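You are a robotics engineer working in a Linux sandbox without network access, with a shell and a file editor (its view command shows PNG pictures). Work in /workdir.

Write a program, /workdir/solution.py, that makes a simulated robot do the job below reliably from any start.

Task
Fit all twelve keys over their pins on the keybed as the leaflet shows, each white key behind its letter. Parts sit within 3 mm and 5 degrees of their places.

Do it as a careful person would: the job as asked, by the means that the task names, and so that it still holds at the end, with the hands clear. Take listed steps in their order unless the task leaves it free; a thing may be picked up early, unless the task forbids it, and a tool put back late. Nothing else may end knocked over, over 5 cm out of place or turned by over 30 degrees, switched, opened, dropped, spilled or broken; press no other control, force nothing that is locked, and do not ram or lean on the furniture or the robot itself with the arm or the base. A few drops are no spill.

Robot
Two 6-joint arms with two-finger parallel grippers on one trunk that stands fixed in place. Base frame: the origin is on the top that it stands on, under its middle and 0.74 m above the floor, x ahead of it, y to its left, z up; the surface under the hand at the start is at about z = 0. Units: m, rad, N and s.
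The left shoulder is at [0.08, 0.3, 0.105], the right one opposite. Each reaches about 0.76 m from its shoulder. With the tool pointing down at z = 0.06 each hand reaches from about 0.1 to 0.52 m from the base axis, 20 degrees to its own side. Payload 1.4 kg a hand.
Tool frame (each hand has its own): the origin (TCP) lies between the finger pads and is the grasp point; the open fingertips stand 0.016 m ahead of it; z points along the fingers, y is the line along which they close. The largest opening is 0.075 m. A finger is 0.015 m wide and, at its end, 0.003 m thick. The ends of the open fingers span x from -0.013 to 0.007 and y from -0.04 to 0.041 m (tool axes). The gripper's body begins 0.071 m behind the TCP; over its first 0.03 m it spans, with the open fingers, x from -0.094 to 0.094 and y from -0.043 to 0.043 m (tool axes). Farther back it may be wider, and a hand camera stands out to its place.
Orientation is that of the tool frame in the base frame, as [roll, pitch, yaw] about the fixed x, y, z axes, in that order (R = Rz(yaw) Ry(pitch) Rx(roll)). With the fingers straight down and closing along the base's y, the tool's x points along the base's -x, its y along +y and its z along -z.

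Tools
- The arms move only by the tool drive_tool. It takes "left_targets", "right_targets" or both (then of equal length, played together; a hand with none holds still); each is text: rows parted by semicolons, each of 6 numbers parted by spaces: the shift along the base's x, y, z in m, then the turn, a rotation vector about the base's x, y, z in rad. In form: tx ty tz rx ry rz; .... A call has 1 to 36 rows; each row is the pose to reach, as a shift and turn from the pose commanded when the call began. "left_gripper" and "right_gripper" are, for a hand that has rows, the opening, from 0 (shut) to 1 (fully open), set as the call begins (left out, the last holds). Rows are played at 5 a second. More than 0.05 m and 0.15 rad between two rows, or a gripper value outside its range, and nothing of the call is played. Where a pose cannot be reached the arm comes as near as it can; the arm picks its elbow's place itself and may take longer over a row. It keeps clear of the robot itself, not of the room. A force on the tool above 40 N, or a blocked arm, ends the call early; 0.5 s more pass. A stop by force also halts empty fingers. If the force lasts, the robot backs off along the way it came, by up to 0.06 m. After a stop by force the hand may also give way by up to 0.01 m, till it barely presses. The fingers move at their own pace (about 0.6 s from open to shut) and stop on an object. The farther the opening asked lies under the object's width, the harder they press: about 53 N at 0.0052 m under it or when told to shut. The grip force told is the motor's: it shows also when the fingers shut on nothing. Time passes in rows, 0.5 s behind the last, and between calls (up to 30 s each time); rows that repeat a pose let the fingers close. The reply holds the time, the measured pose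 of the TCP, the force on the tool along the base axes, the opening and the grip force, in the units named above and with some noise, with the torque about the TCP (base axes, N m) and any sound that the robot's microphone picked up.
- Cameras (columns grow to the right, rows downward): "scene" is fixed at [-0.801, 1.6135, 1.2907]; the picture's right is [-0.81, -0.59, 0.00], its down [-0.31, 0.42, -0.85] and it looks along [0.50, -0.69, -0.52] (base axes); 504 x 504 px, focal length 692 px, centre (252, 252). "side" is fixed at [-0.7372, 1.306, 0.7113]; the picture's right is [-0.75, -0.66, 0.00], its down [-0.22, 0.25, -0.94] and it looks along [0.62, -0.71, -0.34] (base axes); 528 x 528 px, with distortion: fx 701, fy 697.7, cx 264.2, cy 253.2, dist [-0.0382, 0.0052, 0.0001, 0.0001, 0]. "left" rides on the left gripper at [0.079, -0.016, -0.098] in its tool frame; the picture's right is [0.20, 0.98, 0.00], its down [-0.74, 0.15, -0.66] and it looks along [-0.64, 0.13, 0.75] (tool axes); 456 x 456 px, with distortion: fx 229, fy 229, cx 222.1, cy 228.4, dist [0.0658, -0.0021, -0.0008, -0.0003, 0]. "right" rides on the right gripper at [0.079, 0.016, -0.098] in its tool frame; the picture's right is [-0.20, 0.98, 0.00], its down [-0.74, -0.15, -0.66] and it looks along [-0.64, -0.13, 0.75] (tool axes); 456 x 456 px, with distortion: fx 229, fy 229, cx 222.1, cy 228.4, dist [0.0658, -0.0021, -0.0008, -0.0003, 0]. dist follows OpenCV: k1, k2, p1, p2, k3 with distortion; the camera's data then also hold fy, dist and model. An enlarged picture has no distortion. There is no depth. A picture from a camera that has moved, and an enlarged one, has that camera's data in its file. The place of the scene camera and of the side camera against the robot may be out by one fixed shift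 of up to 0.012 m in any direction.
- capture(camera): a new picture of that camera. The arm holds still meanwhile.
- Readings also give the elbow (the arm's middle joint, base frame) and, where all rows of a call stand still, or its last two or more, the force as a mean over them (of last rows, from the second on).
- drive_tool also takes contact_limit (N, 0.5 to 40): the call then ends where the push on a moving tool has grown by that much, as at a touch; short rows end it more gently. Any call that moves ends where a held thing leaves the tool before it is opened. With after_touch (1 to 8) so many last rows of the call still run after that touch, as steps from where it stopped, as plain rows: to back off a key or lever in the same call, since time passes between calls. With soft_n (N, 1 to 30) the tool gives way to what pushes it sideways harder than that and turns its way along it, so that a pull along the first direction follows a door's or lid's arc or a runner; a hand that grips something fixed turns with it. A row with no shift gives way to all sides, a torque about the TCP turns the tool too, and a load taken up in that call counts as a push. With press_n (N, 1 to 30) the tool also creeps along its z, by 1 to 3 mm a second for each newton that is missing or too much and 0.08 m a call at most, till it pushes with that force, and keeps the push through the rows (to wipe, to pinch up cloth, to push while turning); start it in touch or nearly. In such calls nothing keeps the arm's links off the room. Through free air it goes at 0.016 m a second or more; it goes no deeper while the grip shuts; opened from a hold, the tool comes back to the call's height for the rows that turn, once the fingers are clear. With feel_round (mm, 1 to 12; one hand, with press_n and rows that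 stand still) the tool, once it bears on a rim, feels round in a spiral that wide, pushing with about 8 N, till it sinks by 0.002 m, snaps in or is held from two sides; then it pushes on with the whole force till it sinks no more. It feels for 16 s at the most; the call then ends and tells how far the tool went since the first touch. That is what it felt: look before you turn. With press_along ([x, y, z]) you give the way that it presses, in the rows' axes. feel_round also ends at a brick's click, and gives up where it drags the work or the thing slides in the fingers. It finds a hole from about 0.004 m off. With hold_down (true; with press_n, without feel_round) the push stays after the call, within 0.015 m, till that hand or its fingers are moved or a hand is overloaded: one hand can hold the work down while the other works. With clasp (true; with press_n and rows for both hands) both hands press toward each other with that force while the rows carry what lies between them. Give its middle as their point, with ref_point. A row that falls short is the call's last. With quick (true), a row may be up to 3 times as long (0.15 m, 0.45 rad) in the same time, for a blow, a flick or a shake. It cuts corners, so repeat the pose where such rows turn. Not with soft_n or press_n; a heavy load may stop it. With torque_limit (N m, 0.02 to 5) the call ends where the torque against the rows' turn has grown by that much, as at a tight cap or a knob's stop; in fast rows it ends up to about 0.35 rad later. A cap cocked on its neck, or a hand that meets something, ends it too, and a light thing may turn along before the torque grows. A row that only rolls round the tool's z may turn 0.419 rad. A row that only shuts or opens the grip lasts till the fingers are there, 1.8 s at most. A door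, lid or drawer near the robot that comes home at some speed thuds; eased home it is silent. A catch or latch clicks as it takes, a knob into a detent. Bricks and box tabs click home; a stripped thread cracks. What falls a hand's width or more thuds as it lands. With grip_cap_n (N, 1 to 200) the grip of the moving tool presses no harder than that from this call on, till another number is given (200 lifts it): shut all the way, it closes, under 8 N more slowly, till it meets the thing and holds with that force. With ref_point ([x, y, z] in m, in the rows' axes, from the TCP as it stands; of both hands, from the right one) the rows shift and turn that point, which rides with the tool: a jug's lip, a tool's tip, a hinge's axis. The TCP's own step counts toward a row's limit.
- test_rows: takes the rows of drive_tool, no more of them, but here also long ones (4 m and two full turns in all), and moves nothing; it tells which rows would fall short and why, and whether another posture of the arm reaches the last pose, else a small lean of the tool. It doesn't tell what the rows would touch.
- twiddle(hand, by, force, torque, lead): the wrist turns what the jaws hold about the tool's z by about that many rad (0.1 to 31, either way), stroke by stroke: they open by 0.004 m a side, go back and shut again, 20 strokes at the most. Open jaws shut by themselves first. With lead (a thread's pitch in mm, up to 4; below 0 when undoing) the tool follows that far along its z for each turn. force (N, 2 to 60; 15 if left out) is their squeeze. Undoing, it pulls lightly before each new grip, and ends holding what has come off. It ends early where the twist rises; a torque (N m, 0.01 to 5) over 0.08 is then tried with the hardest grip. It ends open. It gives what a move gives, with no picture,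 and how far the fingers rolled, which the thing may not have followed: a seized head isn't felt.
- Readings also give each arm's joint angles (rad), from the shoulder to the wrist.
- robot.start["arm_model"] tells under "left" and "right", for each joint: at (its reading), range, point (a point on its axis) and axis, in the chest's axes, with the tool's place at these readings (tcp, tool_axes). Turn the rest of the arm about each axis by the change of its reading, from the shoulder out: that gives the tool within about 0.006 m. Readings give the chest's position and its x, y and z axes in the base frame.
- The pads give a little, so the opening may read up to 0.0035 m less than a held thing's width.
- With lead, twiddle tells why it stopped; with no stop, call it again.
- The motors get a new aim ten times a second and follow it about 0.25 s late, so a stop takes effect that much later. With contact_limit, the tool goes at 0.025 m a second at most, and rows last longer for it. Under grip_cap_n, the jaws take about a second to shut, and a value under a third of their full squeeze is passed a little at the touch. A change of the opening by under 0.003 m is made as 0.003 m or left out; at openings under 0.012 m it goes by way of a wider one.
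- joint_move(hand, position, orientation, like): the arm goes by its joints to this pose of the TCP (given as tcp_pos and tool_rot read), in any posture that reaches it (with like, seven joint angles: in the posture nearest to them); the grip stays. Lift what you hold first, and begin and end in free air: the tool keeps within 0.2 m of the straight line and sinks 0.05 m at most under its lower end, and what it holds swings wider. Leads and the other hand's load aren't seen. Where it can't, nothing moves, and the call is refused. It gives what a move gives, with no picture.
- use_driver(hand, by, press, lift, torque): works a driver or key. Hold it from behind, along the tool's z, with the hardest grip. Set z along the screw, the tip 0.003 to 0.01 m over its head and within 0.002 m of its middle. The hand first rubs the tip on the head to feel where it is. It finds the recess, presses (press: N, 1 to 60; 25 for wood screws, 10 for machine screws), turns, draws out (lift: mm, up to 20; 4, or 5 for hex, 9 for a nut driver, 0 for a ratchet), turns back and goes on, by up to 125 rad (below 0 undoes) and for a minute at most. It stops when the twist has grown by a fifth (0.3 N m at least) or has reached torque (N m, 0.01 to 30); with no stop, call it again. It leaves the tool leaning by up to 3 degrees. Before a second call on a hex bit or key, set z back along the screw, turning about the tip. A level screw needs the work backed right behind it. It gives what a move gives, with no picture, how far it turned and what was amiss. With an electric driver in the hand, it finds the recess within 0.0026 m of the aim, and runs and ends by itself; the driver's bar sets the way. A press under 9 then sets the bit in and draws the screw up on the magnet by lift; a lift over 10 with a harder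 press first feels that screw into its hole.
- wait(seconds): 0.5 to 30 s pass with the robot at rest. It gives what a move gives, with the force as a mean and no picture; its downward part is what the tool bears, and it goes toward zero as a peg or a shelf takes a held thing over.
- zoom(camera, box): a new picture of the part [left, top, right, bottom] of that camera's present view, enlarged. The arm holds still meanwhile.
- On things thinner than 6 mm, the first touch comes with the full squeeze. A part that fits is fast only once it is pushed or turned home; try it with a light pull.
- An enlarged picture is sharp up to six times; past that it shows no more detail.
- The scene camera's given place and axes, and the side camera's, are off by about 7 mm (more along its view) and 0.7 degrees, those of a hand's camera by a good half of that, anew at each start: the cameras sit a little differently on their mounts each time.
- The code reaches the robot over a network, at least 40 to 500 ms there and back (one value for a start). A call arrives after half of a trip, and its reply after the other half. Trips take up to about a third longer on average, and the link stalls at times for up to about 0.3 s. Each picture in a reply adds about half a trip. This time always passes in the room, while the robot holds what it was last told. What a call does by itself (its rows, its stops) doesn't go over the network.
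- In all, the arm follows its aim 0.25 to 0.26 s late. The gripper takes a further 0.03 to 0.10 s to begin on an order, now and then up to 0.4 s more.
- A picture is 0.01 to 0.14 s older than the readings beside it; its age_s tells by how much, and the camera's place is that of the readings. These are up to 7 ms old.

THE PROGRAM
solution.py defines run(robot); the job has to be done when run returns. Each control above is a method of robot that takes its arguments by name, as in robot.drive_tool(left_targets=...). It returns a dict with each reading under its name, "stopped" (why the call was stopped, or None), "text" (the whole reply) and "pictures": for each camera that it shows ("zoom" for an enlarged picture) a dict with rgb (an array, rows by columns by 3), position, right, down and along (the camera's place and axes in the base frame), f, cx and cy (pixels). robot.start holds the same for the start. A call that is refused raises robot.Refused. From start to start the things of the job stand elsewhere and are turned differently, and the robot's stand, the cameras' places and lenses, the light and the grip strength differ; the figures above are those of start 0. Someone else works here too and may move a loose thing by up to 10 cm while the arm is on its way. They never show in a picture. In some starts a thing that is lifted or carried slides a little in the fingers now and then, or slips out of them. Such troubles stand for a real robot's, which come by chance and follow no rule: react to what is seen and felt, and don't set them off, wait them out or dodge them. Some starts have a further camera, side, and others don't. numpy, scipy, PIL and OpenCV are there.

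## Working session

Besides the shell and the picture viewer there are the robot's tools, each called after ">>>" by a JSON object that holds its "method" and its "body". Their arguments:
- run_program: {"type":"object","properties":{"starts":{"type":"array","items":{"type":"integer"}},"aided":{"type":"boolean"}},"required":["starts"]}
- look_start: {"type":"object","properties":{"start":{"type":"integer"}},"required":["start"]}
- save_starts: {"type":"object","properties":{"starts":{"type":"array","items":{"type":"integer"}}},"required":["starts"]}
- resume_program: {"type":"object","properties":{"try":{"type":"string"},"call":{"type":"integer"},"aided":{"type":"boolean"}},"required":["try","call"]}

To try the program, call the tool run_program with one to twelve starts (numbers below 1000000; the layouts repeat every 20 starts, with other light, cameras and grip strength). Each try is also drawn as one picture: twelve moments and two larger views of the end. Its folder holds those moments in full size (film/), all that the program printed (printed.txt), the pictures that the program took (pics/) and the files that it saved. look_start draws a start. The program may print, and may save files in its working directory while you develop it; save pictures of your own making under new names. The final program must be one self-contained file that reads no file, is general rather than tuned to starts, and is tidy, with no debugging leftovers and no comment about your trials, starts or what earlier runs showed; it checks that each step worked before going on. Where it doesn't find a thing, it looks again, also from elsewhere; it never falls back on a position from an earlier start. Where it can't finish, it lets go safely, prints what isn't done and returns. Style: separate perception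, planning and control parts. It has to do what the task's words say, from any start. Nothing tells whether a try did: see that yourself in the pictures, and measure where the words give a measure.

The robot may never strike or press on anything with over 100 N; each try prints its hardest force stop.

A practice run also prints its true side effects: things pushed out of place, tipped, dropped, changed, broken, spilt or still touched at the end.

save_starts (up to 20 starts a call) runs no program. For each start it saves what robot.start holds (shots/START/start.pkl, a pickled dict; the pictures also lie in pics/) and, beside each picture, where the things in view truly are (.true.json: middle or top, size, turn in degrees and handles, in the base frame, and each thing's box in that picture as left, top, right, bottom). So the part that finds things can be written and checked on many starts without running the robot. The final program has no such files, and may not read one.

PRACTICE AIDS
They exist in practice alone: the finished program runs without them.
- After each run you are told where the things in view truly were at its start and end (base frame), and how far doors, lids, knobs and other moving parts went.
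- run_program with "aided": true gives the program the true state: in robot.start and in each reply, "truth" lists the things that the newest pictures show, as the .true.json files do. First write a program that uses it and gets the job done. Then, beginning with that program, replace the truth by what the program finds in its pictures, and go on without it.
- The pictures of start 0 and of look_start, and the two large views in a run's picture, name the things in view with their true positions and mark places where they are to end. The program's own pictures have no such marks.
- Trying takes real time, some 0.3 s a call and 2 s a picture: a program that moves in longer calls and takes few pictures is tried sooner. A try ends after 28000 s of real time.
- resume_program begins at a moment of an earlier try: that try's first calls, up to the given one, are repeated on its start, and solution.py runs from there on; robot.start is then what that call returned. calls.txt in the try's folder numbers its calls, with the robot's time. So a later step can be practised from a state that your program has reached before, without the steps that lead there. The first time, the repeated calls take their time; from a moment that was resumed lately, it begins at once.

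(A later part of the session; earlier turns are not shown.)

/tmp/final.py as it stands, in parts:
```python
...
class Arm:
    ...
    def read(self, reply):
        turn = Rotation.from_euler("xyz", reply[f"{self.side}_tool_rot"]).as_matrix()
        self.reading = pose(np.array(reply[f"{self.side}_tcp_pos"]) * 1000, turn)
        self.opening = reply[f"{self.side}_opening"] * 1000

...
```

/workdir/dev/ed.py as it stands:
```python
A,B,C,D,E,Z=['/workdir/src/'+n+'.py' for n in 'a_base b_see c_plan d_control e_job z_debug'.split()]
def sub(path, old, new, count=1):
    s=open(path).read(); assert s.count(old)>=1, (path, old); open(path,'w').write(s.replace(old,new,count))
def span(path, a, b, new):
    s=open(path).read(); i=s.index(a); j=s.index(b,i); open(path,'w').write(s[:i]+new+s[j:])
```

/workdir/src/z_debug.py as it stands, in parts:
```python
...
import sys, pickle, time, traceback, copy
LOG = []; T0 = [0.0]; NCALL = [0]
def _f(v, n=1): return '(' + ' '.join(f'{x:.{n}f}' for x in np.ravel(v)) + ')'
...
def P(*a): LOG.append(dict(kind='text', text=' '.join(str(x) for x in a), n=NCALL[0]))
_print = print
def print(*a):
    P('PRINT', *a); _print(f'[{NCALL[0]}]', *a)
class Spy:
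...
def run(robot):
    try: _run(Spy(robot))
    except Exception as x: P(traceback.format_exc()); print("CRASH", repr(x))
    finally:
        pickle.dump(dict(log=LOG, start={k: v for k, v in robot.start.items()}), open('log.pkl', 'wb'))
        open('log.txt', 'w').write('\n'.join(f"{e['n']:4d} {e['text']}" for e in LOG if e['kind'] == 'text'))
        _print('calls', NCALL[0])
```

>>> {"method": "run_program", "body": {"starts": [25,101,102,103,104,105,100,120], "aided": true}}

```text
start 25: the program ran to its end; ended at 2626 s after 1057 calls; force stops 0; side effects: none; picture: runs/018_start25/film.png
truly, at the start (base frame, m): white piano key middle [0.385, 0.318, 0.022], turned -180.0 degrees; white piano key middle [0.33, -0.178, 0.022], turned 0.0 degrees; white piano key middle [0.22, 0.318, 0.022], turned -180.0 degrees; white piano key middle [0.44, -0.178, 0.022], turned 0.0 degrees; white piano key middle [0.495, 0.318, 0.022], turned -180.0 degrees; white piano key middle [0.33, 0.318, 0.022], turned -180.0 degrees; white piano key middle [0.275, -0.178, 0.022], turned 0.0 degrees; black piano key middle [0.275, 0.293, 0.028], turned -180.0 degrees; black piano key middle [0.44, 0.293, 0.028], turned -180.0 degrees; black piano key middle [0.22, -0.153, 0.028], turned 0.0 degrees; black piano key middle [0.385, -0.153, 0.028], turned 0.0 degrees; black piano key middle [0.495, -0.153, 0.028], turned 0.0 degrees; keybed frame middle [0.382, 0.07, 0.03], turned -90.0 degrees; keybed kit board middle [0.345, 0.07, 0.006], turned -90.0 degrees; keybed leaflet middle [0.63, 0.07, 0.133], turned -90.0 degrees; address label middle [0.32, -0.66, 0.075], turned -90.0 degrees
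truly, at the end (base frame, m): white piano key middle [0.388, 0.14, 0.044], turned -90.0 degrees; white piano key middle [0.387, 0.117, 0.044], turned -90.0 degrees; white piano key middle [0.361, 0.226, 0.022], turned 93.0 degrees; white piano key middle [0.388, 0.07, 0.044], turned -90.0 degrees; white piano key middle [0.387, 0.047, 0.044], turned -90.0 degrees; white piano key middle [0.387, 0.023, 0.044], turned -90.0 degrees; white piano key middle [0.288, -0.329, 0.023], turned 164.0 degrees; black piano key middle [0.412, 0.131, 0.05], turned -90.0 degrees; black piano key middle [0.374, -0.087, 0.028], turned -90.0 degrees; black piano key middle [0.367, -0.048, 0.028], turned -90.0 degrees; black piano key middle [0.25, 0.048, 0.036], turned 180.0 degrees; black piano key middle [0.495, -0.153, 0.028], turned 0.0 degrees; keybed frame middle [0.382, 0.07, 0.03], turned -90.0 degrees; keybed kit board middle [0.345, 0.07, 0.006], turned -90.0 degrees; address label middle [0.32, -0.66, 0.075], turned -90.0 degrees; label feeder middle [0.346, -0.66, 0.038], turned -90.0 degrees
 fingers didn't shut on the key.
[1012] DROP black (423 215 20) yaw 6
[1014] Key D sharp: the key has slipped from the fingers.
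[1030] gripped black (-4.9 0.0 -0.3 -4.8 2.8 -0.1)
[1032] slid black (0.1 -3.1 0.1 0.2 0.8 0.2)
[1049] Key D sharp: no hand can bring the key to its seat.
[1049] Key D sharp: no hand can bring the key to its seat.
[1049] Key D sharp: no hand can bring the key to its seat.
[1049] Key D sharp: no hand can bring the key to its seat.
[1049] Key D sharp: no hand can bring the key to its seat.
[1049] Key D sharp: no hand can bring the key to its seat.
[1049] Key D sharp: no hand can bring the key to its seat.
[1049] Key F sharp: no hand can bring the key to its seat.
[1049] Key F sharp: no hand can bring the key to its seat.
[1049] Key F sharp: no hand can bring the key to its seat.
[1049] Key F sharp: no hand can bring the key to its seat.
[1049] Key F sharp: no hand can bring the key to its seat.
[1049] Key F sharp: no hand can bring the key to its seat.
[1049] Key F sharp: no hand can bring the key to its seat.
[1049] Key F sharp: no hand can bring the key to its seat.
[1049] Key F sharp: no hand can bring the key to its seat.
[1049] Key F sharp: no hand can bring the key to its seat.
[1049] Key G sharp: no hand can bring the key to its seat.
[1049] Key G sharp: no hand can bring the key to its seat.
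[1049] Key G sharp: no hand can bring the key to its seat.
[1049] Key G sharp: no hand can bring the key to its seat.
[1049] Key G sharp: no hand can bring the key to its seat.
[1049] Key G sharp: no hand can bring the key to its seat.
[1049] Key G sharp: no hand can bring the key to its seat.
[1049] Key G sharp: no hand can bring the key to its seat.
[1049] Key G sharp: no hand can bring the key to its seat.
[1049] Key G sharp: no hand can bring the key to its seat.
[1049] Key A sharp: no hand can bring the key to its seat.
[1049] Key A sharp: no hand can bring the key to its seat.
[1049] Key A sharp: no hand can bring the key to its seat.
[1049] Key A sharp: no hand can bring the key to its seat.
[1049] Key A sharp: no hand can bring the key to its seat.
[1049] Key A sharp: no hand can bring the key to its seat.
[1049] Key A sharp: no hand can bring the key to its seat.
[1049] Key A sharp: no hand can bring the key to its seat.
[1049] Key A sharp: no hand can bring the key to its seat.
[1049] Key A sharp: no hand can bring the key to its seat.
[1057] Not done: the keys E, B, D sharp, F sharp, G sharp, A sharp aren't fitted.
calls 1057

start 101: the program ran to its end; ended at 1432 s after 657 calls; force stops 0; side effects: none; picture: runs/018_start101/film.png
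truly, at the start (base frame, m): white piano key middle [0.385, 0.318, 0.022], turned -180.0 degrees; white piano key middle [0.33, -0.178, 0.022], turned 0.0 degrees; white piano key middle [0.22, 0.318, 0.022], turned -180.0 degrees; white piano key middle [0.44, -0.178, 0.022], turned 0.0 degrees; white piano key middle [0.495, 0.318, 0.022], turned -180.0 degrees; white piano key middle [0.33, 0.318, 0.022], turned -180.0 degrees; white piano key middle [0.275, -0.178, 0.022], turned 0.0 degrees; black piano key middle [0.275, 0.293, 0.028], turned -180.0 degrees; black piano key middle [0.44, 0.293, 0.028], turned -180.0 degrees; black piano key middle [0.22, -0.153, 0.028], turned 0.0 degrees; black piano key middle [0.385, -0.153, 0.028], turned 0.0 degrees; black piano key middle [0.495, -0.153, 0.028], turned 0.0 degrees; keybed frame middle [0.382, 0.07, 0.03], turned -90.0 degrees; keybed kit board middle [0.345, 0.07, 0.006], turned -90.0 degrees; keybed leaflet middle [0.63, 0.098, 0.133], turned -90.0 degrees; address label middle [0.32, -0.66, 0.075], turned -90.0 degrees
truly, at the end (base frame, m): white piano key middle [0.388, 0.14, 0.044], turned -90.0 degrees; white piano key middle [0.388, 0.117, 0.044], turned -90.0 degrees; white piano key middle [0.388, 0.093, 0.044], turned -90.0 degrees; white piano key middle [0.388, 0.07, 0.044], turned -90.0 degrees; white piano key middle [0.388, 0.047, 0.044], turned -90.0 degrees; white piano key middle [0.388, 0.023, 0.044], turned -90.0 degrees; white piano key middle [0.388, 0.0, 0.044], turned -90.0 degrees; black piano key middle [0.413, 0.131, 0.05], turned -90.0 degrees; black piano key middle [0.413, 0.062, 0.05], turned -90.0 degrees; black piano key middle [0.413, 0.008, 0.05], turned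 -90.0 degrees; black piano key middle [0.413, 0.035, 0.05], turned -90.0 degrees; black piano key middle [0.413, 0.103, 0.05], turned -90.0 degrees; keybed frame middle [0.382, 0.07, 0.03], turned -90.0 degrees; keybed kit board middle [0.345, 0.07, 0.006], turned -90.0 degrees; blue patch lead middle [0.255, 0.689, 0.003]; address label middle [0.32, -0.66, 0.075], turned -90.0 degrees
[67] DROP D (316 -171 55) yaw 117
[69] Key D: the key has slipped from the fingers.
[84] DROP D (284 -99 59) yaw 156
[86] Key D: the key has slipped from the fingers.
[116] DROP D (358 74 63) yaw -23
[118] Key D: the key has slipped from the fingers.
[137] gripped D (5.5 0.1 -0.6 5.5 0.2 -1.3)
[140] slid D (-2.5 -0.6 -0.4 -2.5 -3.2 -0.4)
[172] DROP D (332 -163 55) yaw -63
[174] Key D: the key has slipped from the fingers.
[307] DROP B (400 -29 49) yaw 0
[309] Key B: the key has slipped from the fingers.
[317] Key B: no hand can bring the key to its seat.
[317] Key B: no hand can bring the key to its seat.
[317] Key B: no hand can bring the key to its seat.
[317] Key B: no hand can bring the key to its seat.
[317] Key B: no hand can bring the key to its seat.
[317] Key B: no hand can bring the key to its seat.
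[317] Key B: no hand can bring the key to its seat.
[317] Key B: no hand can bring the key to its seat.
[317] Key B: no hand can bring the key to its seat.
[360] DROP black (425 74 56) yaw 0
[362] Key D sharp: the key has slipped from the fingers.
[404] DROP black (321 54 71) yaw -41
[406] Key D sharp: the key has slipped from the fingers.
[432] Key D sharp: the hand doesn't settle at the key.
[446] Key D sharp: the place for the key isn't free.
[447] DROP black (248 10 51) yaw -62
[449] Key D sharp: the key has slipped from the fingers.
[467] Key D sharp: the hand doesn't settle at the key.
[510] DROP black (242 40 53) yaw -74
[512] Key D sharp: the key has slipped from the fingers.
[592] Key B: no hand can bring the key to its seat.
[592] Key B: no hand can bring the key to its seat.
[592] Key B: no hand can bring the key to its seat.
[592] Key B: no hand can bring the key to its seat.
[592] Key B: no hand can bring the key to its seat.
[592] Key B: no hand can bring the key to its seat.
[592] Key B: no hand can bring the key to its seat.
[592] Key B: no hand can bring the key to its seat.
[592] Key B: no hand can bring the key to its seat.
[592] Key B: no hand can bring the key to its seat.
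[617] gripped black (3.2 0.7 -5.6 3.6 0.8 2.3)
[657] Not done: the keys B aren't fitted.
calls 657

start 102: the program ran to its end; ended at 1928 s after 781 calls; force stops 0; side effects: none; picture: runs/018_start102/film.png
truly, at the start (base frame, m): white piano key middle [0.385, 0.318, 0.022], turned -180.0 degrees; white piano key middle [0.33, -0.178, 0.022], turned 0.0 degrees; white piano key middle [0.22, 0.318, 0.022], turned -180.0 degrees; white piano key middle [0.44, -0.178, 0.022], turned 0.0 degrees; white piano key middle [0.495, 0.318, 0.022], turned -180.0 degrees; white piano key middle [0.33, 0.318, 0.022], turned -180.0 degrees; white piano key middle [0.275, -0.178, 0.022], turned 0.0 degrees; black piano key middle [0.275, 0.293, 0.028], turned -180.0 degrees; black piano key middle [0.44, 0.293, 0.028], turned -180.0 degrees; black piano key middle [0.22, -0.153, 0.028], turned 0.0 degrees; black piano key middle [0.385, -0.153, 0.028], turned 0.0 degrees; black piano key middle [0.495, -0.153, 0.028], turned 0.0 degrees; keybed frame middle [0.382, 0.07, 0.03], turned -90.0 degrees; keybed kit board middle [0.345, 0.07, 0.006], turned -90.0 degrees; keybed leaflet middle [0.63, 0.07, 0.133], turned -90.0 degrees; address label middle [0.32, -0.66, 0.075], turned -90.0 degrees
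truly, at the end (base frame, m): white piano key middle [0.387, 0.141, 0.044], turned -90.0 degrees; white piano key middle [0.388, 0.117, 0.044], turned -90.0 degrees; white piano key middle [0.388, 0.093, 0.044], turned -90.0 degrees; white piano key middle [0.387, 0.07, 0.044], turned -90.0 degrees; white piano key middle [0.388, 0.047, 0.044], turned -90.0 degrees; white piano key middle [0.387, 0.023, 0.044], turned -90.0 degrees; white piano key middle [0.387, -0.001, 0.044], turned -90.0 degrees; black piano key middle [0.412, 0.131, 0.05], turned -90.0 degrees; black piano key middle [0.412, 0.103, 0.05], turned -90.0 degrees; black piano key middle [0.412, 0.008, 0.05], turned -90.0 degrees; black piano key middle [0.412, 0.062, 0.05], turned -90.0 degrees; black piano key middle [0.412, 0.035, 0.05], turned -90.0 degrees; keybed frame middle [0.382, 0.07, 0.03], turned -90.0 degrees; keybed kit board middle [0.345, 0.07, 0.006], turned -90.0 degrees; address label middle [0.32, -0.66, 0.075], turned -90.0 degrees; label feeder middle [0.346, -0.66, 0.038], turned -90.0 degrees
[69] DROP D (253 67 62) yaw 79
[71] Key D: the key has slipped from the fingers.
[84] DROP D (179 98 59) yaw 161
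[86] Key D: the key has slipped from the fingers.
[178] DROP F (433 -146 67) yaw 79
[180] Key F: the key has slipped from the fingers.
[197] DROP F (385 64 52) yaw 2
[199] Key F: the key has slipped from the fingers.
[207] Key F: no hand can bring the key to its seat.
[207] Key F: no hand can bring the key to its seat.
[207] Key F: no hand can bring the key to its seat.
[207] Key F: no hand can bring the key to its seat.
[207] Key F: no hand can bring the key to its seat.
[207] Key F: no hand can bring the key to its seat.
[207] Key F: no hand can bring the key to its seat.
[207] Key F: no hand can bring the key to its seat.
[223] DROP G (386 40 60) yaw 1
[225] Key G: the key has slipped from the fingers.
[268] DROP A (339 229 67) yaw -64
[270] Key A: the key has slipped from the fingers.
[282] DROP A (368 99 65) yaw -23
[284] Key A: the key has slipped from the fingers.
[480] DROP black (263 -128 68) yaw 72
[482] Key A sharp: the key has slipped from the fingers.
[499] DROP black (411 3 61) yaw 1
[501] Key A sharp: the key has slipped from the fingers.
[508] Key A sharp: the key doesn't look as expected.
[645] gripped black (-9.5 -0.2 -3.5 -9.4 -0.9 -1.9)
[646] DROP black (402 4 84) yaw 3
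[648] Key A sharp: the key has slipped from the fingers.
[705] DROP black (228 54 66) yaw 72
[707] Key A sharp: the key has slipped from the fingers.
[724] DROP black (409 5 74) yaw 2
[726] Key A sharp: the key has slipped from the fingers.
[770] Key F: no hand can bring the key to its seat.
[770] Key F: no hand can bring the key to its seat.
[770] Key F: no hand can bring the key to its seat.
[770] Key F: no hand can bring the key to its seat.
[770] Key F: no hand can bring the key to its seat.
[770] Key F: no hand can bring the key to its seat.
[770] Key F: no hand can bring the key to its seat.
[770] Key F: no hand can bring the key to its seat.
[770] Key F: no hand can bring the key to its seat.
[770] Key F: no hand can bring the key to its seat.
[781] Not done: the keys F aren't fitted.
calls 781

start 103: the program ran to its end; ended at 1140 s after 550 calls; force stops 0; side effects: none; picture: runs/018_start103/film.png
truly, at the start (base frame, m): white piano key middle [0.385, 0.318, 0.022], turned -180.0 degrees; white piano key middle [0.33, -0.178, 0.022], turned 0.0 degrees; white piano key middle [0.22, 0.318, 0.022], turned -180.0 degrees; white piano key middle [0.44, -0.178, 0.022], turned 0.0 degrees; white piano key middle [0.495, 0.318, 0.022], turned -180.0 degrees; white piano key middle [0.33, 0.318, 0.022], turned -180.0 degrees; white piano key middle [0.275, -0.178, 0.022], turned 0.0 degrees; black piano key middle [0.275, 0.293, 0.028], turned -180.0 degrees; black piano key middle [0.44, 0.293, 0.028], turned -180.0 degrees; black piano key middle [0.22, -0.153, 0.028], turned 0.0 degrees; black piano key middle [0.385, -0.153, 0.028], turned 0.0 degrees; black piano key middle [0.495, -0.153, 0.028], turned 0.0 degrees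; keybed frame middle [0.382, 0.07, 0.03], turned -90.0 degrees; keybed kit board middle [0.345, 0.07, 0.006], turned -90.0 degrees; keybed leaflet middle [0.63, 0.07, 0.133], turned -90.0 degrees; address label middle [0.32, -0.66, 0.075], turned -90.0 degrees
truly, at the end (base frame, m): white piano key middle [0.387, 0.141, 0.044], turned -90.0 degrees; white piano key middle [0.388, 0.117, 0.044], turned -90.0 degrees; white piano key middle [0.388, 0.093, 0.044], turned -90.0 degrees; white piano key middle [0.388, 0.07, 0.044], turned -90.0 degrees; white piano key middle [0.388, 0.046, 0.044], turned -90.0 degrees; white piano key middle [0.388, 0.023, 0.044], turned -90.0 degrees; white piano key middle [0.387, 0.0, 0.044], turned -90.0 degrees; black piano key middle [0.412, 0.131, 0.05], turned -90.0 degrees; black piano key middle [0.412, 0.103, 0.05], turned -90.0 degrees; black piano key middle [0.412, 0.034, 0.05], turned -90.0 degrees; black piano key middle [0.412, 0.062, 0.05], turned -90.0 degrees; black piano key middle [0.412, 0.008, 0.05], turned -90.0 degrees; keybed frame middle [0.382, 0.07, 0.03], turned -90.0 degrees; keybed kit board middle [0.345, 0.07, 0.006], turned -90.0 degrees; address label middle [0.32, -0.66, 0.075], turned -90.0 degrees; label feeder middle [0.346, -0.66, 0.038], turned -90.0 degrees
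[46] DROP C (393 162 59) yaw -10
[48] Key C: the key has slipped from the fingers.
[133] DROP D (394 119 61) yaw 1
[135] Key D: the key has slipped from the fingers.
[202] DROP F (428 -78 74) yaw 57
[204] Key F: the key has slipped from the fingers.
[217] DROP F (416 -22 64) yaw 38
[219] Key F: the key has slipped from the fingers.
[227] Key F: the key doesn't look as expected.
[238] Key F: the key doesn't look as expected.
[280] Key F: the key doesn't look as expected.
[294] DROP F (228 66 57) yaw 69
[296] Key F: the key has slipped from the fingers.
[355] DROP A (345 246 66) yaw -68
[357] Key A: the key has slipped from the fingers.
[405] DROP B (394 3 37) yaw 1
[550] All twelve keys are fitted.
calls 550

start 104: the program ran to its end; ended at 2919 s after 1087 calls; force stops 0; side effects: none; picture: runs/018_start104/film.png
truly, at the start (base frame, m): white piano key middle [0.385, 0.318, 0.022], turned -180.0 degrees; white piano key middle [0.33, -0.178, 0.022], turned 0.0 degrees; white piano key middle [0.22, 0.318, 0.022], turned -180.0 degrees; white piano key middle [0.44, -0.178, 0.022], turned 0.0 degrees; white piano key middle [0.495, 0.318, 0.022], turned -180.0 degrees; white piano key middle [0.33, 0.318, 0.022], turned -180.0 degrees; white piano key middle [0.275, -0.178, 0.022], turned 0.0 degrees; black piano key middle [0.275, 0.293, 0.028], turned -180.0 degrees; black piano key middle [0.44, 0.293, 0.028], turned -180.0 degrees; black piano key middle [0.22, -0.153, 0.028], turned 0.0 degrees; black piano key middle [0.385, -0.153, 0.028], turned 0.0 degrees; black piano key middle [0.495, -0.153, 0.028], turned 0.0 degrees; keybed frame middle [0.382, 0.07, 0.03], turned -90.0 degrees; keybed kit board middle [0.345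, 0.07, 0.006], turned -90.0 degrees; keybed leaflet middle [0.63, 0.07, 0.133], turned -90.0 degrees; address label middle [0.32, -0.66, 0.075], turned -90.0 degrees
truly, at the end (base frame, m): white piano key middle [0.388, 0.141, 0.044], turned -90.0 degrees; white piano key middle [0.388, 0.117, 0.044], turned -90.0 degrees; white piano key middle [0.322, 0.218, 0.022], turned -90.0 degrees; white piano key middle [0.387, 0.07, 0.044], turned -90.0 degrees; white piano key middle [0.388, 0.047, 0.044], turned -90.0 degrees; white piano key middle [0.388, 0.023, 0.044], turned -90.0 degrees; white piano key middle [0.248, 0.007, 0.047], turned 21.0 degrees; black piano key middle [0.412, 0.131, 0.05], turned -90.0 degrees; black piano key middle [0.414, 0.101, 0.052], turned -90.0 degrees; black piano key middle [0.413, 0.035, 0.05], turned -90.0 degrees; black piano key middle [0.412, 0.062, 0.05], turned -90.0 degrees; black piano key middle [0.412, 0.008, 0.05], turned -90.0 degrees; keybed frame middle [0.382, 0.07, 0.03], turned -90.0 degrees; keybed kit board middle [0.345, 0.07, 0.006], turned -90.0 degrees; address label middle [0.32, -0.66, 0.075], turned -90.0 degrees; label feeder middle [0.346, -0.66, 0.038], turned -90.0 degrees
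om the fingers.
[306] DROP G (453 183 60) yaw -50
[308] Key G: the key has slipped from the fingers.
[338] DROP G (457 189 46) yaw -51
[340] Key G: the key has slipped from the fingers.
[406] DROP B (312 -114 60) yaw 56
[408] Key B: the key has slipped from the fingers.
[425] DROP B (331 -81 59) yaw 40
[427] Key B: the key has slipped from the fingers.
[429] Key B: no hand can bring the key to its seat.
[429] Key B: no hand can bring the key to its seat.
[429] Key B: no hand can bring the key to its seat.
[429] Key B: no hand can bring the key to its seat.
[429] Key B: no hand can bring the key to its seat.
[429] Key B: no hand can bring the key to its seat.
[429] Key B: no hand can bring the key to its seat.
[429] Key B: no hand can bring the key to its seat.
[473] DROP black (417 97 50) yaw -2
[481] Key D sharp: the left arm didn't get through.
[493] DROP black (368 -144 63) yaw 73
[495] Key F sharp: the key has slipped from the fingers.
[553] DROP black (285 -87 69) yaw 56
[555] Key G sharp: the key has slipped from the fingers.
[570] Key G sharp: the fingers didn't shut on the key.
[584] Key G sharp: the fingers didn't shut on the key.
[722] Key E: the hand doesn't settle at the key.
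[727] Key E: the key doesn't look as expected.
[755] DROP E (310 114 76) yaw -3
[757] Key E: the key has slipped from the fingers.
[779] DROP E (251 -21 70) yaw 24
[781] Key E: the key has slipped from the fingers.
[795] Key E: the key doesn't look as expected.
[818] gripped E (-5.1 -15.9 -0.0 3.8 26.4 0.5)
[821] slid E (-1.7 15.8 -0.2 3.7 -26.3 -1.2)
[890] gripped E (0.6 -0.0 2.2 1.0 0.7 12.2)
[919] Key E: the key doesn't go over its pins.
[944] DROP E (393 86 57) yaw -2
[946] Key E: the key has slipped from the fingers.
[990] Key E: the key doesn't look as expected.
[1006] gripped E (-2.6 0.1 -3.0 -2.1 -0.3 8.6)
[1009] slid E (-0.2 -0.3 6.0 0.1 0.3 -3.1)
[1056] DROP B (249 10 38) yaw 21
[1058] Key B: the key has slipped from the fingers.
[1060] Key B: no hand can bring the key to its seat.
[1060] Key B: no hand can bring the key to its seat.
[1060] Key B: no hand can bring the key to its seat.
[1060] Key B: no hand can bring the key to its seat.
[1060] Key B: no hand can bring the key to its seat.
[1060] Key B: no hand can bring the key to its seat.
[1060] Key B: no hand can bring the key to its seat.
[1060] Key B: no hand can bring the key to its seat.
[1060] Key B: no hand can bring the key to its seat.
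[1087] Not done: the keys E, B, D sharp aren't fitted.
calls 1087

start 105: the program ran to its end; ended at 1777 s after 716 calls; force stops 0; side effects: none; picture: runs/018_start105/film.png
truly, at the start (base frame, m): white piano key middle [0.385, 0.318, 0.022], turned -180.0 degrees; white piano key middle [0.33, -0.178, 0.022], turned 0.0 degrees; white piano key middle [0.22, 0.318, 0.022], turned -180.0 degrees; white piano key middle [0.44, -0.178, 0.022], turned 0.0 degrees; white piano key middle [0.495, 0.318, 0.022], turned -180.0 degrees; white piano key middle [0.33, 0.318, 0.022], turned -180.0 degrees; white piano key middle [0.275, -0.178, 0.022], turned 0.0 degrees; black piano key middle [0.275, 0.293, 0.028], turned -180.0 degrees; black piano key middle [0.44, 0.293, 0.028], turned -180.0 degrees; black piano key middle [0.22, -0.153, 0.028], turned 0.0 degrees; black piano key middle [0.385, -0.153, 0.028], turned 0.0 degrees; black piano key middle [0.495, -0.153, 0.028], turned 0.0 degrees; keybed frame middle [0.382, 0.07, 0.03], turned -90.0 degrees; keybed kit board middle [0.345, 0.07, 0.006], turned -90.0 degrees; keybed leaflet middle [0.63, 0.07, 0.133], turned -90.0 degrees; address label middle [0.32, -0.66, 0.075], turned -90.0 degrees
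truly, at the end (base frame, m): white piano key middle [0.388, 0.141, 0.044], turned -90.0 degrees; white piano key middle [0.388, 0.118, 0.044], turned -90.0 degrees; white piano key middle [0.387, 0.094, 0.044], turned -90.0 degrees; white piano key middle [0.387, 0.071, 0.044], turned -90.0 degrees; white piano key middle [0.388, 0.047, 0.044], turned -90.0 degrees; white piano key middle [0.388, 0.024, 0.044], turned -90.0 degrees; white piano key middle [0.388, 0.0, 0.044], turned -90.0 degrees; black piano key middle [0.412, 0.132, 0.05], turned -90.0 degrees; black piano key middle [0.459, 0.225, 0.018], turned 41.0 degrees; black piano key middle [0.405, 0.019, 0.064], turned -88.0 degrees; black piano key middle [0.412, 0.036, 0.05], turned -90.0 degrees; black piano key middle [0.415, -0.016, 0.058], turned -90.0 degrees; keybed frame middle [0.382, 0.071, 0.03], turned -90.0 degrees; keybed kit board middle [0.345, 0.07, 0.006], turned -90.0 degrees; address label middle [0.32, -0.66, 0.075], turned -90.0 degrees; label feeder middle [0.346, -0.66, 0.038], turned -90.0 degrees
rp: no hand can bring the key to its seat.
[598] DROP black (400 2 82) yaw 7
[600] Key A sharp: the key has slipped from the fingers.
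[672] Key A sharp: the key doesn't go over its pins.
[693] DROP black (409 6 67) yaw 3
[695] Key A sharp: the key has slipped from the fingers.
[703] Key A sharp: no hand can bring the key to its seat.
[703] Key A sharp: no hand can bring the key to its seat.
[703] Key A sharp: no hand can bring the key to its seat.
[703] Key A sharp: no hand can bring the key to its seat.
[703] Key A sharp: no hand can bring the key to its seat.
[703] Key A sharp: no hand can bring the key to its seat.
[703] Key A sharp: no hand can bring the key to its seat.
[709] Key D sharp: no hand can bring the key to its seat.
[709] Key D sharp: no hand can bring the key to its seat.
[709] Key D sharp: no hand can bring the key to its seat.
[709] Key D sharp: no hand can bring the key to its seat.
[709] Key D sharp: no hand can bring the key to its seat.
[709] Key D sharp: no hand can bring the key to its seat.
[709] Key D sharp: no hand can bring the key to its seat.
[709] Key D sharp: no hand can bring the key to its seat.
[709] Key D sharp: no hand can bring the key to its seat.
[709] Key D sharp: no hand can bring the key to its seat.
[709] Key F sharp: no hand can bring the key to its seat.
[709] Key F sharp: no hand can bring the key to its seat.
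[709] Key F sharp: no hand can bring the key to its seat.
[709] Key F sharp: no hand can bring the key to its seat.
[709] Key F sharp: no hand can bring the key to its seat.
[709] Key F sharp: no hand can bring the key to its seat.
[709] Key F sharp: no hand can bring the key to its seat.
[709] Key F sharp: no hand can bring the key to its seat.
[709] Key F sharp: no hand can bring the key to its seat.
[709] Key F sharp: no hand can bring the key to its seat.
[709] Key A sharp: no hand can bring the key to its seat.
[709] Key A sharp: no hand can bring the key to its seat.
[709] Key A sharp: no hand can bring the key to its seat.
[709] Key A sharp: no hand can bring the key to its seat.
[709] Key A sharp: no hand can bring the key to its seat.
[709] Key A sharp: no hand can bring the key to its seat.
[709] Key A sharp: no hand can bring the key to its seat.
[709] Key A sharp: no hand can bring the key to its seat.
[709] Key A sharp: no hand can bring the key to its seat.
[709] Key A sharp: no hand can bring the key to its seat.
[716] Not done: the keys D sharp, F sharp, A sharp aren't fitted.
calls 716

start 100: the program ran to its end; ended at 274 s after 106 calls; force stops 0; side effects: keys c is still touched; picture: runs/018_start100/film.png
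truly, at the start (base frame, m): white piano key middle [0.385, 0.368, 0.022], turned -180.0 degrees; white piano key middle [0.33, -0.128, 0.022], turned 0.0 degrees; white piano key middle [0.22, 0.368, 0.022], turned -180.0 degrees; white piano key middle [0.44, -0.128, 0.022], turned 0.0 degrees; white piano key middle [0.495, 0.368, 0.022], turned -180.0 degrees; white piano key middle [0.33, 0.368, 0.022], turned -180.0 degrees; white piano key middle [0.275, -0.128, 0.022], turned 0.0 degrees; black piano key middle [0.275, 0.343, 0.028], turned -180.0 degrees; black piano key middle [0.44, 0.343, 0.028], turned -180.0 degrees; black piano key middle [0.22, -0.103, 0.028], turned 0.0 degrees; black piano key middle [0.385, -0.103, 0.028], turned 0.0 degrees; black piano key middle [0.495, -0.103, 0.028], turned 0.0 degrees; keybed frame middle [0.382, 0.12, 0.03], turned -90.0 degrees; keybed kit board middle [0.345, 0.12, 0.006], turned -90.0 degrees; keybed leaflet middle [0.636, 0.131, 0.133], turned -89.0 degrees; address label middle [0.32, -0.61, 0.075], turned -90.0 degrees
truly, at the end (base frame, m): white piano key middle [0.223, 0.14, 0.023], turned -147.0 degrees; white piano key middle [0.33, -0.128, 0.022], turned 0.0 degrees; white piano key middle [0.22, 0.367, 0.022], turned 180.0 degrees; white piano key middle [0.44, -0.128, 0.022], turned 0.0 degrees; white piano key middle [0.495, 0.367, 0.022], turned 180.0 degrees; white piano key middle [0.33, 0.367, 0.022], turned 180.0 degrees; white piano key middle [0.275, -0.128, 0.022], turned 0.0 degrees; black piano key middle [0.275, 0.343, 0.028], turned 180.0 degrees; black piano key middle [0.44, 0.343, 0.028], turned 180.0 degrees; black piano key middle [0.22, -0.103, 0.028], turned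 0.0 degrees; black piano key middle [0.385, -0.103, 0.028], turned 0.0 degrees; black piano key middle [0.495, -0.103, 0.028], turned 0.0 degrees; keybed kit board middle [0.345, 0.12, 0.006], turned -90.0 degrees; keybed frame middle [0.382, 0.12, 0.03], turned -90.0 degrees; keybed leaflet middle [0.636, 0.131, 0.133], turned -89.0 degrees; blue patch lead middle [0.255, 0.739, 0.003]
 out of reach.
[106] Key B: a place is out of reach.
[106] Key B: a place is out of reach.
[106] Key C sharp: a place is out of reach.
[106] Key C sharp: a place is out of reach.
[106] Key C sharp: a place is out of reach.
[106] Key C sharp: a place is out of reach.
[106] Key C sharp: a place is out of reach.
[106] Key C sharp: a place is out of reach.
[106] Key C sharp: a place is out of reach.
[106] Key C sharp: a place is out of reach.
[106] Key C sharp: a place is out of reach.
[106] Key C sharp: a place is out of reach.
[106] Key D sharp: a place is out of reach.
[106] Key D sharp: a place is out of reach.
[106] Key D sharp: a place is out of reach.
[106] Key D sharp: a place is out of reach.
[106] Key D sharp: a place is out of reach.
[106] Key D sharp: a place is out of reach.
[106] Key D sharp: a place is out of reach.
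[106] Key D sharp: a place is out of reach.
[106] Key D sharp: a place is out of reach.
[106] Key D sharp: a place is out of reach.
[106] Key F sharp: a place is out of reach.
[106] Key F sharp: a place is out of reach.
[106] Key F sharp: a place is out of reach.
[106] Key F sharp: a place is out of reach.
[106] Key F sharp: a place is out of reach.
[106] Key F sharp: a place is out of reach.
[106] Key F sharp: a place is out of reach.
[106] Key F sharp: a place is out of reach.
[106] Key F sharp: a place is out of reach.
[106] Key F sharp: a place is out of reach.
[106] Key G sharp: a place is out of reach.
[106] Key G sharp: a place is out of reach.
[106] Key G sharp: a place is out of reach.
[106] Key G sharp: a place is out of reach.
[106] Key G sharp: a place is out of reach.
[106] Key G sharp: a place is out of reach.
[106] Key G sharp: a place is out of reach.
[106] Key G sharp: a place is out of reach.
[106] Key G sharp: a place is out of reach.
[106] Key G sharp: a place is out of reach.
[106] Key A sharp: a place is out of reach.
[106] Key A sharp: a place is out of reach.
[106] Key A sharp: a place is out of reach.
[106] Key A sharp: a place is out of reach.
[106] Key A sharp: a place is out of reach.
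[106] Key A sharp: a place is out of reach.
[106] Key A sharp: a place is out of reach.
[106] Key A sharp: a place is out of reach.
[106] Key A sharp: a place is out of reach.
[106] Key A sharp: a place is out of reach.
[106] CRASH Setback('a place is out of reach')
[106] Stopping early: a place is out of reach.
[106] Not done: the keys C, D, E, F, G, A, B, C sharp, D sharp, F sharp, G sharp, A sharp aren't fitted.
calls 106

start 120: the program ran to its end; ended at 1330 s after 589 calls; force stops 0; side effects: none; picture: runs/018_start120/film.png
truly, at the start (base frame, m): white piano key middle [0.385, 0.368, 0.022], turned -180.0 degrees; white piano key middle [0.33, -0.128, 0.022], turned 0.0 degrees; white piano key middle [0.22, 0.368, 0.022], turned -180.0 degrees; white piano key middle [0.44, -0.128, 0.022], turned 0.0 degrees; white piano key middle [0.495, 0.368, 0.022], turned -180.0 degrees; white piano key middle [0.33, 0.368, 0.022], turned -180.0 degrees; white piano key middle [0.275, -0.128, 0.022], turned 0.0 degrees; black piano key middle [0.275, 0.343, 0.028], turned -180.0 degrees; black piano key middle [0.44, 0.343, 0.028], turned -180.0 degrees; black piano key middle [0.22, -0.103, 0.028], turned 0.0 degrees; black piano key middle [0.385, -0.103, 0.028], turned 0.0 degrees; black piano key middle [0.495, -0.103, 0.028], turned 0.0 degrees; keybed frame middle [0.382, 0.12, 0.03], turned -90.0 degrees; keybed kit board middle [0.345, 0.12, 0.006], turned -90.0 degrees; keybed leaflet middle [0.636, 0.131, 0.133], turned -89.0 degrees; address label middle [0.32, -0.61, 0.075], turned -90.0 degrees
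truly, at the end (base frame, m): white piano key middle [0.388, 0.19, 0.044], turned -90.0 degrees; white piano key middle [0.388, 0.167, 0.044], turned -90.0 degrees; white piano key middle [0.388, 0.144, 0.044], turned -90.0 degrees; white piano key middle [0.388, 0.12, 0.044], turned -90.0 degrees; white piano key middle [0.388, 0.097, 0.044], turned -90.0 degrees; white piano key middle [0.388, 0.073, 0.044], turned -90.0 degrees; white piano key middle [0.387, 0.05, 0.044], turned -90.0 degrees; black piano key middle [0.412, 0.153, 0.05], turned -90.0 degrees; black piano key middle [0.412, 0.181, 0.05], turned -90.0 degrees; black piano key middle [0.22, -0.103, 0.028], turned 0.0 degrees; black piano key middle [0.342, 0.005, 0.028], turned -89.0 degrees; black piano key middle [0.495, -0.103, 0.028], turned 0.0 degrees; keybed frame middle [0.382, 0.12, 0.03], turned -90.0 degrees; keybed kit board middle [0.345, 0.12, 0.006], turned -90.0 degrees; address label middle [0.32, -0.61, 0.075], turned -90.0 degrees; label feeder middle [0.346, -0.61, 0.038], turned -90.0 degrees
hand can bring the key to its seat.
[522] Key G sharp: no hand can bring the key to its seat.
[522] Key A sharp: no hand can bring the key to its seat.
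[522] Key A sharp: no hand can bring the key to its seat.
[522] Key A sharp: no hand can bring the key to its seat.
[522] Key A sharp: no hand can bring the key to its seat.
[522] Key A sharp: no hand can bring the key to its seat.
[522] Key A sharp: no hand can bring the key to its seat.
[522] Key A sharp: no hand can bring the key to its seat.
[522] Key A sharp: no hand can bring the key to its seat.
[522] Key A sharp: no hand can bring the key to its seat.
[522] Key A sharp: no hand can bring the key to its seat.
[558] DROP black (332 -15 60) yaw 1
[560] Key F sharp: the key has slipped from the fingers.
[577] DROP black (341 2 67) yaw 2
[579] Key F sharp: the key has slipped from the fingers.
[583] Key F sharp: no hand can bring the key to its seat.
[583] Key F sharp: no hand can bring the key to its seat.
[583] Key F sharp: no hand can bring the key to its seat.
[583] Key F sharp: no hand can bring the key to its seat.
[583] Key F sharp: no hand can bring the key to its seat.
[583] Key F sharp: no hand can bring the key to its seat.
[583] Key F sharp: no hand can bring the key to its seat.
[583] Key G sharp: no hand can bring the key to its seat.
[583] Key G sharp: no hand can bring the key to its seat.
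[583] Key G sharp: no hand can bring the key to its seat.
[583] Key G sharp: no hand can bring the key to its seat.
[583] Key G sharp: no hand can bring the key to its seat.
[583] Key G sharp: no hand can bring the key to its seat.
[583] Key G sharp: no hand can bring the key to its seat.
[583] Key G sharp: no hand can bring the key to its seat.
[583] Key G sharp: no hand can bring the key to its seat.
[583] Key G sharp: no hand can bring the key to its seat.
[583] Key A sharp: no hand can bring the key to its seat.
[583] Key A sharp: no hand can bring the key to its seat.
[583] Key A sharp: no hand can bring the key to its seat.
[583] Key A sharp: no hand can bring the key to its seat.
[583] Key A sharp: no hand can bring the key to its seat.
[583] Key A sharp: no hand can bring the key to its seat.
[583] Key A sharp: no hand can bring the key to its seat.
[583] Key A sharp: no hand can bring the key to its seat.
[583] Key A sharp: no hand can bring the key to its seat.
[583] Key A sharp: no hand can bring the key to its seat.
[589] Not done: the keys F sharp, G sharp, A sharp aren't fitted.
calls 589
```

```bash
cd /workdir; python - <<'EOF'
exec(open('/workdir/dev/ed.py').read())
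sub(Z,"    P('PRINT', *a); _print(f'[{NCALL[0]}]', *a)","    P('PRINT', *a); SAID.append(f'[{NCALL[0]}] ' + ' '.join(map(str, a)))")
sub(Z,"LOG = [];","LOG = []; SAID = [];")
sub(Z,"        _print('calls', NCALL[0])","        _print(len(SAID) - 1, 'messages', *[x[:70] for x in SAID[:-1] if 'DROP' not in x][:3 * (len(SAID) < 6)], *SAID[-1:])")
EOF
cat > dev/story.py <<'EOF'
import sys,re
for r in sys.argv[1:]:
    print('==',r); out=[]; last=None; ns=0; mode=None
    for l in open(f'/workdir/runs/{r}/log.txt'):
        w=l.split()
        if len(w)<2: continue
        t=None
        if w[1]=='PRINT' and w[2]=='DROP': t='\n'+w[0]+' DROP '+' '.join(w[3:]).replace('black','bl'); mode=1
        elif w[1]=='PRINT' and 'slipped' in l and mode: pass
        elif w[1]=='PRINT': t=w[0]+' "'+' '.join(w[2:]).split(': ')[-1].replace('the ','')[:24]+'"'
        elif w[1]=='SEARCH': ns=0
        elif w[1]=='look' and mode:
            ns+=1; m=re.findall(r'\+(\w+\^?\d?):(\d+/[\d.]+)',l)
            if m: t='%s +%s(%d looks)'%(w[0],','.join(a+' '+b for a,b in m),ns)
        elif w[1]=='PLAN' and mode: t='P:%s%s'%(w[3][0],'H' if 'handover' in l else 'S' if 'stopover' in l else 'I')
        elif w[1]=='holes' and mode:
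            t='NOTHOME' if 'NOT' in l else 'ok'; mode=None if t=='ok' else mode
        elif w[1] in('PRESS','PUT_AWAY'): t=w[0]+w[1]
        if t and t!=last: out.append(t); last=t
    print(' '.join(out))
EOF
python dev/story.py 018_start25 018_start101 018_start102 018_start103 | cut -c1-330
```

```text
== 018_start25

81 DROP D (314 -160 54) yaw 110 85 +D 208/0.97(1 looks) P:rS 
96 DROP D (276 -88 59) yaw 158 100 +D 211/0.99(1 looks) P:rS 
124 DROP D (233 123 69) yaw 78 129 +D 207/0.99(1 looks) P:lI ok 
162 DROP E (326 162 67) yaw -27 172 +E^2 106/0.99(4 looks) P:lH 187 "hand doesn't settle at k" P:lS 190 "key isn't where it was." 209 +E^2 170/0.98(9 looks) P:lH 224 "hand doesn't settle at k" P:lS 231 "key doesn't look as expe" 240 +E^2 75/0.97(4 looks) 240 "no hand can bring key to" P:rI 
258 DROP F (384 70 60) yaw 3 265 +F^2 130/0.86(2 looks) 269 +E^1 66/0.74(2 looks) P:lH 278 "gripped F (-1.9 -0.8 4.6" 281 "slid F (-0.5 -0.1 -2.6 -" 300PUT_AWAY 310 +F^3 265/0.98(1 looks) P:rH 367PUT_AWAY 377 +bl 124/0.95(1 looks) P:lI 
393 DROP F (383 70 56) yaw 2 399 +F 204/0.99(2 looks) P:lI 
416 DROP F (382 71 45) yaw 2 422 +F 204/0.99(2 looks) P:lI ok 
458 DROP G (384 46 34) yaw 2 ok 
477 DROP A (318 284 59) yaw -78 481 +A 207/0.99(1 looks) P:lI 
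492 DROP A (319 251 61) yaw -70 496 +A^1 231/0.97(1 looks) P:lH 506 "slid A (1.8 -0.8 -0.2 1." 515PUT_AWAY P:rI 
532 DROP A (218 54 23) yaw 77 537 +A 209/0.99(1 looks) P:rI 
549 DROP A (336 35 65) yaw 25 556 +A^2 254/0.85(2 looks) P:rH 559 "right arm didn't get thr" P:rH 560 "right arm didn't get thr" P:rH 561 "right arm didn't get thr" P:rH 562 "right arm didn't get thr" P:rH 563 "right arm didn't get thr" P:rI 583 "gripped B (-2.0 0.1 5.5 " 591 "key isn't in fingers as " 591PUT_AWAY 
593 DROP B (290 -3 63) yaw 57 594 "a call was refused (row " 605 +A 194/0.99(4 looks) P:lI ok 
637 DROP bl (409 147 83) yaw -19 641 +bl^1 127/0.98(1 looks) 641 "no hand can bring key to" P:rI 
653 DROP bl (407 -18 82) yaw 18 660 +bl 126/0.99(2 looks) P:rI 707 "key doesn't go over its " 707PUT_AWAY 
709 DROP bl (252 60 76) yaw 63 714 +bl^3 76/0.99,bl^2 52/0.91(1 looks) P:rS P:rH 755PUT_AWAY 
756 DROP bl (254 38 75) yaw -27 762 +bl^2 78/0.90(2 looks) P:rI 
799 DROP bl (413 9 59) yaw 2 808 "gripped black (-1.1 0.0 " 815 "key doesn't go over its " 815PUT_AWAY 
817 DROP bl (371 -49 62) yaw 3 825 +bl 25/0.94,bl^2 64/0.98,bl 47/0.96(3 looks) 825 "no hand can bring key to" 834 +bl^2 99/0.97(1 looks) 838 +E^2 183/0.86(2 looks) P:lH 842 "key doesn't look as expe" 855 +E^3 176/0.73(6 looks) P:lS 861 "key isn't where it was." P:lS 867 "key isn't where it was." 872 +E^2 169/0.86(2 looks) P:lH 
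1012 DROP bl (423 215 20) yaw 6 1017 +bl^1 88/0.98(1 looks) P:lH 1030 "gripped black (-4.9 0.0 " 1032 "slid black (0.1 -3.1 0.1" 1043PUT_AWAY 1049 "no hand can bring key to" 1057 "keys E, B, D sharp, F sh"
== 018_start101

67 DROP D (316 -171 55) yaw 117 71 +D 216/0.99(1 looks) P:rS 
84 DROP D (284 -99 59) yaw 156 88 +D 219/0.99(1 looks) P:rS P:lI 
116 DROP D (358 74 63) yaw -23 122 +D^1 179/0.95(2 looks) P:lH 137 "gripped D (5.5 0.1 -0.6 " 140 "slid D (-2.5 -0.6 -0.4 -" 151PUT_AWAY P:rS 
172 DROP D (332 -163 55) yaw -63 176 +D 212/0.99(1 looks) P:lI ok 
307 DROP B (400 -29 49) yaw 0 317 +B 130/0.90(3 looks) 317 "no hand can bring key to" P:lI ok 
360 DROP bl (425 74 56) yaw 0 375 +bl 66/0.94(6 looks) P:lS P:lI 
404 DROP bl (321 54 71) yaw -41 416 +bl^3 45/0.97,bl^3 80/0.93(4 looks) P:rH 432 "hand doesn't settle at k" P:lS 446 "place for key isn't free" 446PUT_AWAY 
447 DROP bl (248 10 51) yaw -62 451 +bl^3 147/0.97,bl 90/0.96(1 looks) P:rH 467 "hand doesn't settle at k" P:lS 488 +bl 120/0.99(1 looks) P:rH 507PUT_AWAY 
510 DROP bl (242 40 53) yaw -74 514 +bl 108/0.99(1 looks) P:lI ok 592 "no hand can bring key to" 617 "gripped black (3.2 0.7 -" 657 "keys B aren't fitted."
== 018_start102

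69 DROP D (253 67 62) yaw 79 74 +D 229/0.99(1 looks) P:lS 
84 DROP D (179 98 59) yaw 161 88 +D 228/0.99(1 looks) P:rS 109 +D 213/0.96(1 looks) P:lI ok 
178 DROP F (433 -146 67) yaw 79 182 +F 214/0.99(1 looks) P:rI 
197 DROP F (385 64 52) yaw 2 207 +F 168/0.98(3 looks) 207 "no hand can bring key to" P:lI 
223 DROP G (386 40 60) yaw 1 232 +G 183/0.97(3 looks) P:lI ok 
268 DROP A (339 229 67) yaw -64 272 +A 197/0.99(1 looks) P:lI 
282 DROP A (368 99 65) yaw -23 296 +A 156/0.99(6 looks) P:lI ok 
480 DROP bl (263 -128 68) yaw 72 484 +bl 103/0.99(1 looks) P:rI 
499 DROP bl (411 3 61) yaw 1 504 +bl^3 70/0.85(1 looks) P:lS 508 "key doesn't look as expe" 636 +bl 82/0.93(41 looks) P:rS 645 "gripped black (-9.5 -0.2" 
646 DROP bl (402 4 84) yaw 3 663 +bl^1 115/0.88(6 looks) P:lH 685PUT_AWAY P:rI 
705 DROP bl (228 54 66) yaw 72 710 +bl 90/0.99(1 looks) P:rI 
724 DROP bl (409 5 74) yaw 2 729 +bl 86/0.99(1 looks) P:rI ok 770 "no hand can bring key to" 781 "keys F aren't fitted."
== 018_start103

46 DROP C (393 162 59) yaw -10 60 +C 190/0.99(6 looks) P:lI ok 
133 DROP D (394 119 61) yaw 1 139 +D 166/0.97(2 looks) P:lI ok 
202 DROP F (428 -78 74) yaw 57 206 +F 193/0.99(1 looks) P:rI 
217 DROP F (416 -22 64) yaw 38 224 +F^2 131/0.92(2 looks) P:rS 227 "key doesn't look as expe" 229 +F^2 69/0.89(1 looks) P:lH 238 "key doesn't look as expe" 257 +F^1 180/0.81(8 looks) P:rS P:lH 280 "key doesn't look as expe" 283 +F^1 205/0.99(1 looks) P:lH 
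294 DROP F (228 66 57) yaw 69 298 +F 212/0.99(1 looks) P:lI ok 
355 DROP A (345 246 66) yaw -68 359 +A 207/0.99(1 looks) P:lI ok 
405 DROP B (394 3 37) yaw 1 ok 550 "All twelve keys are fitt"
```

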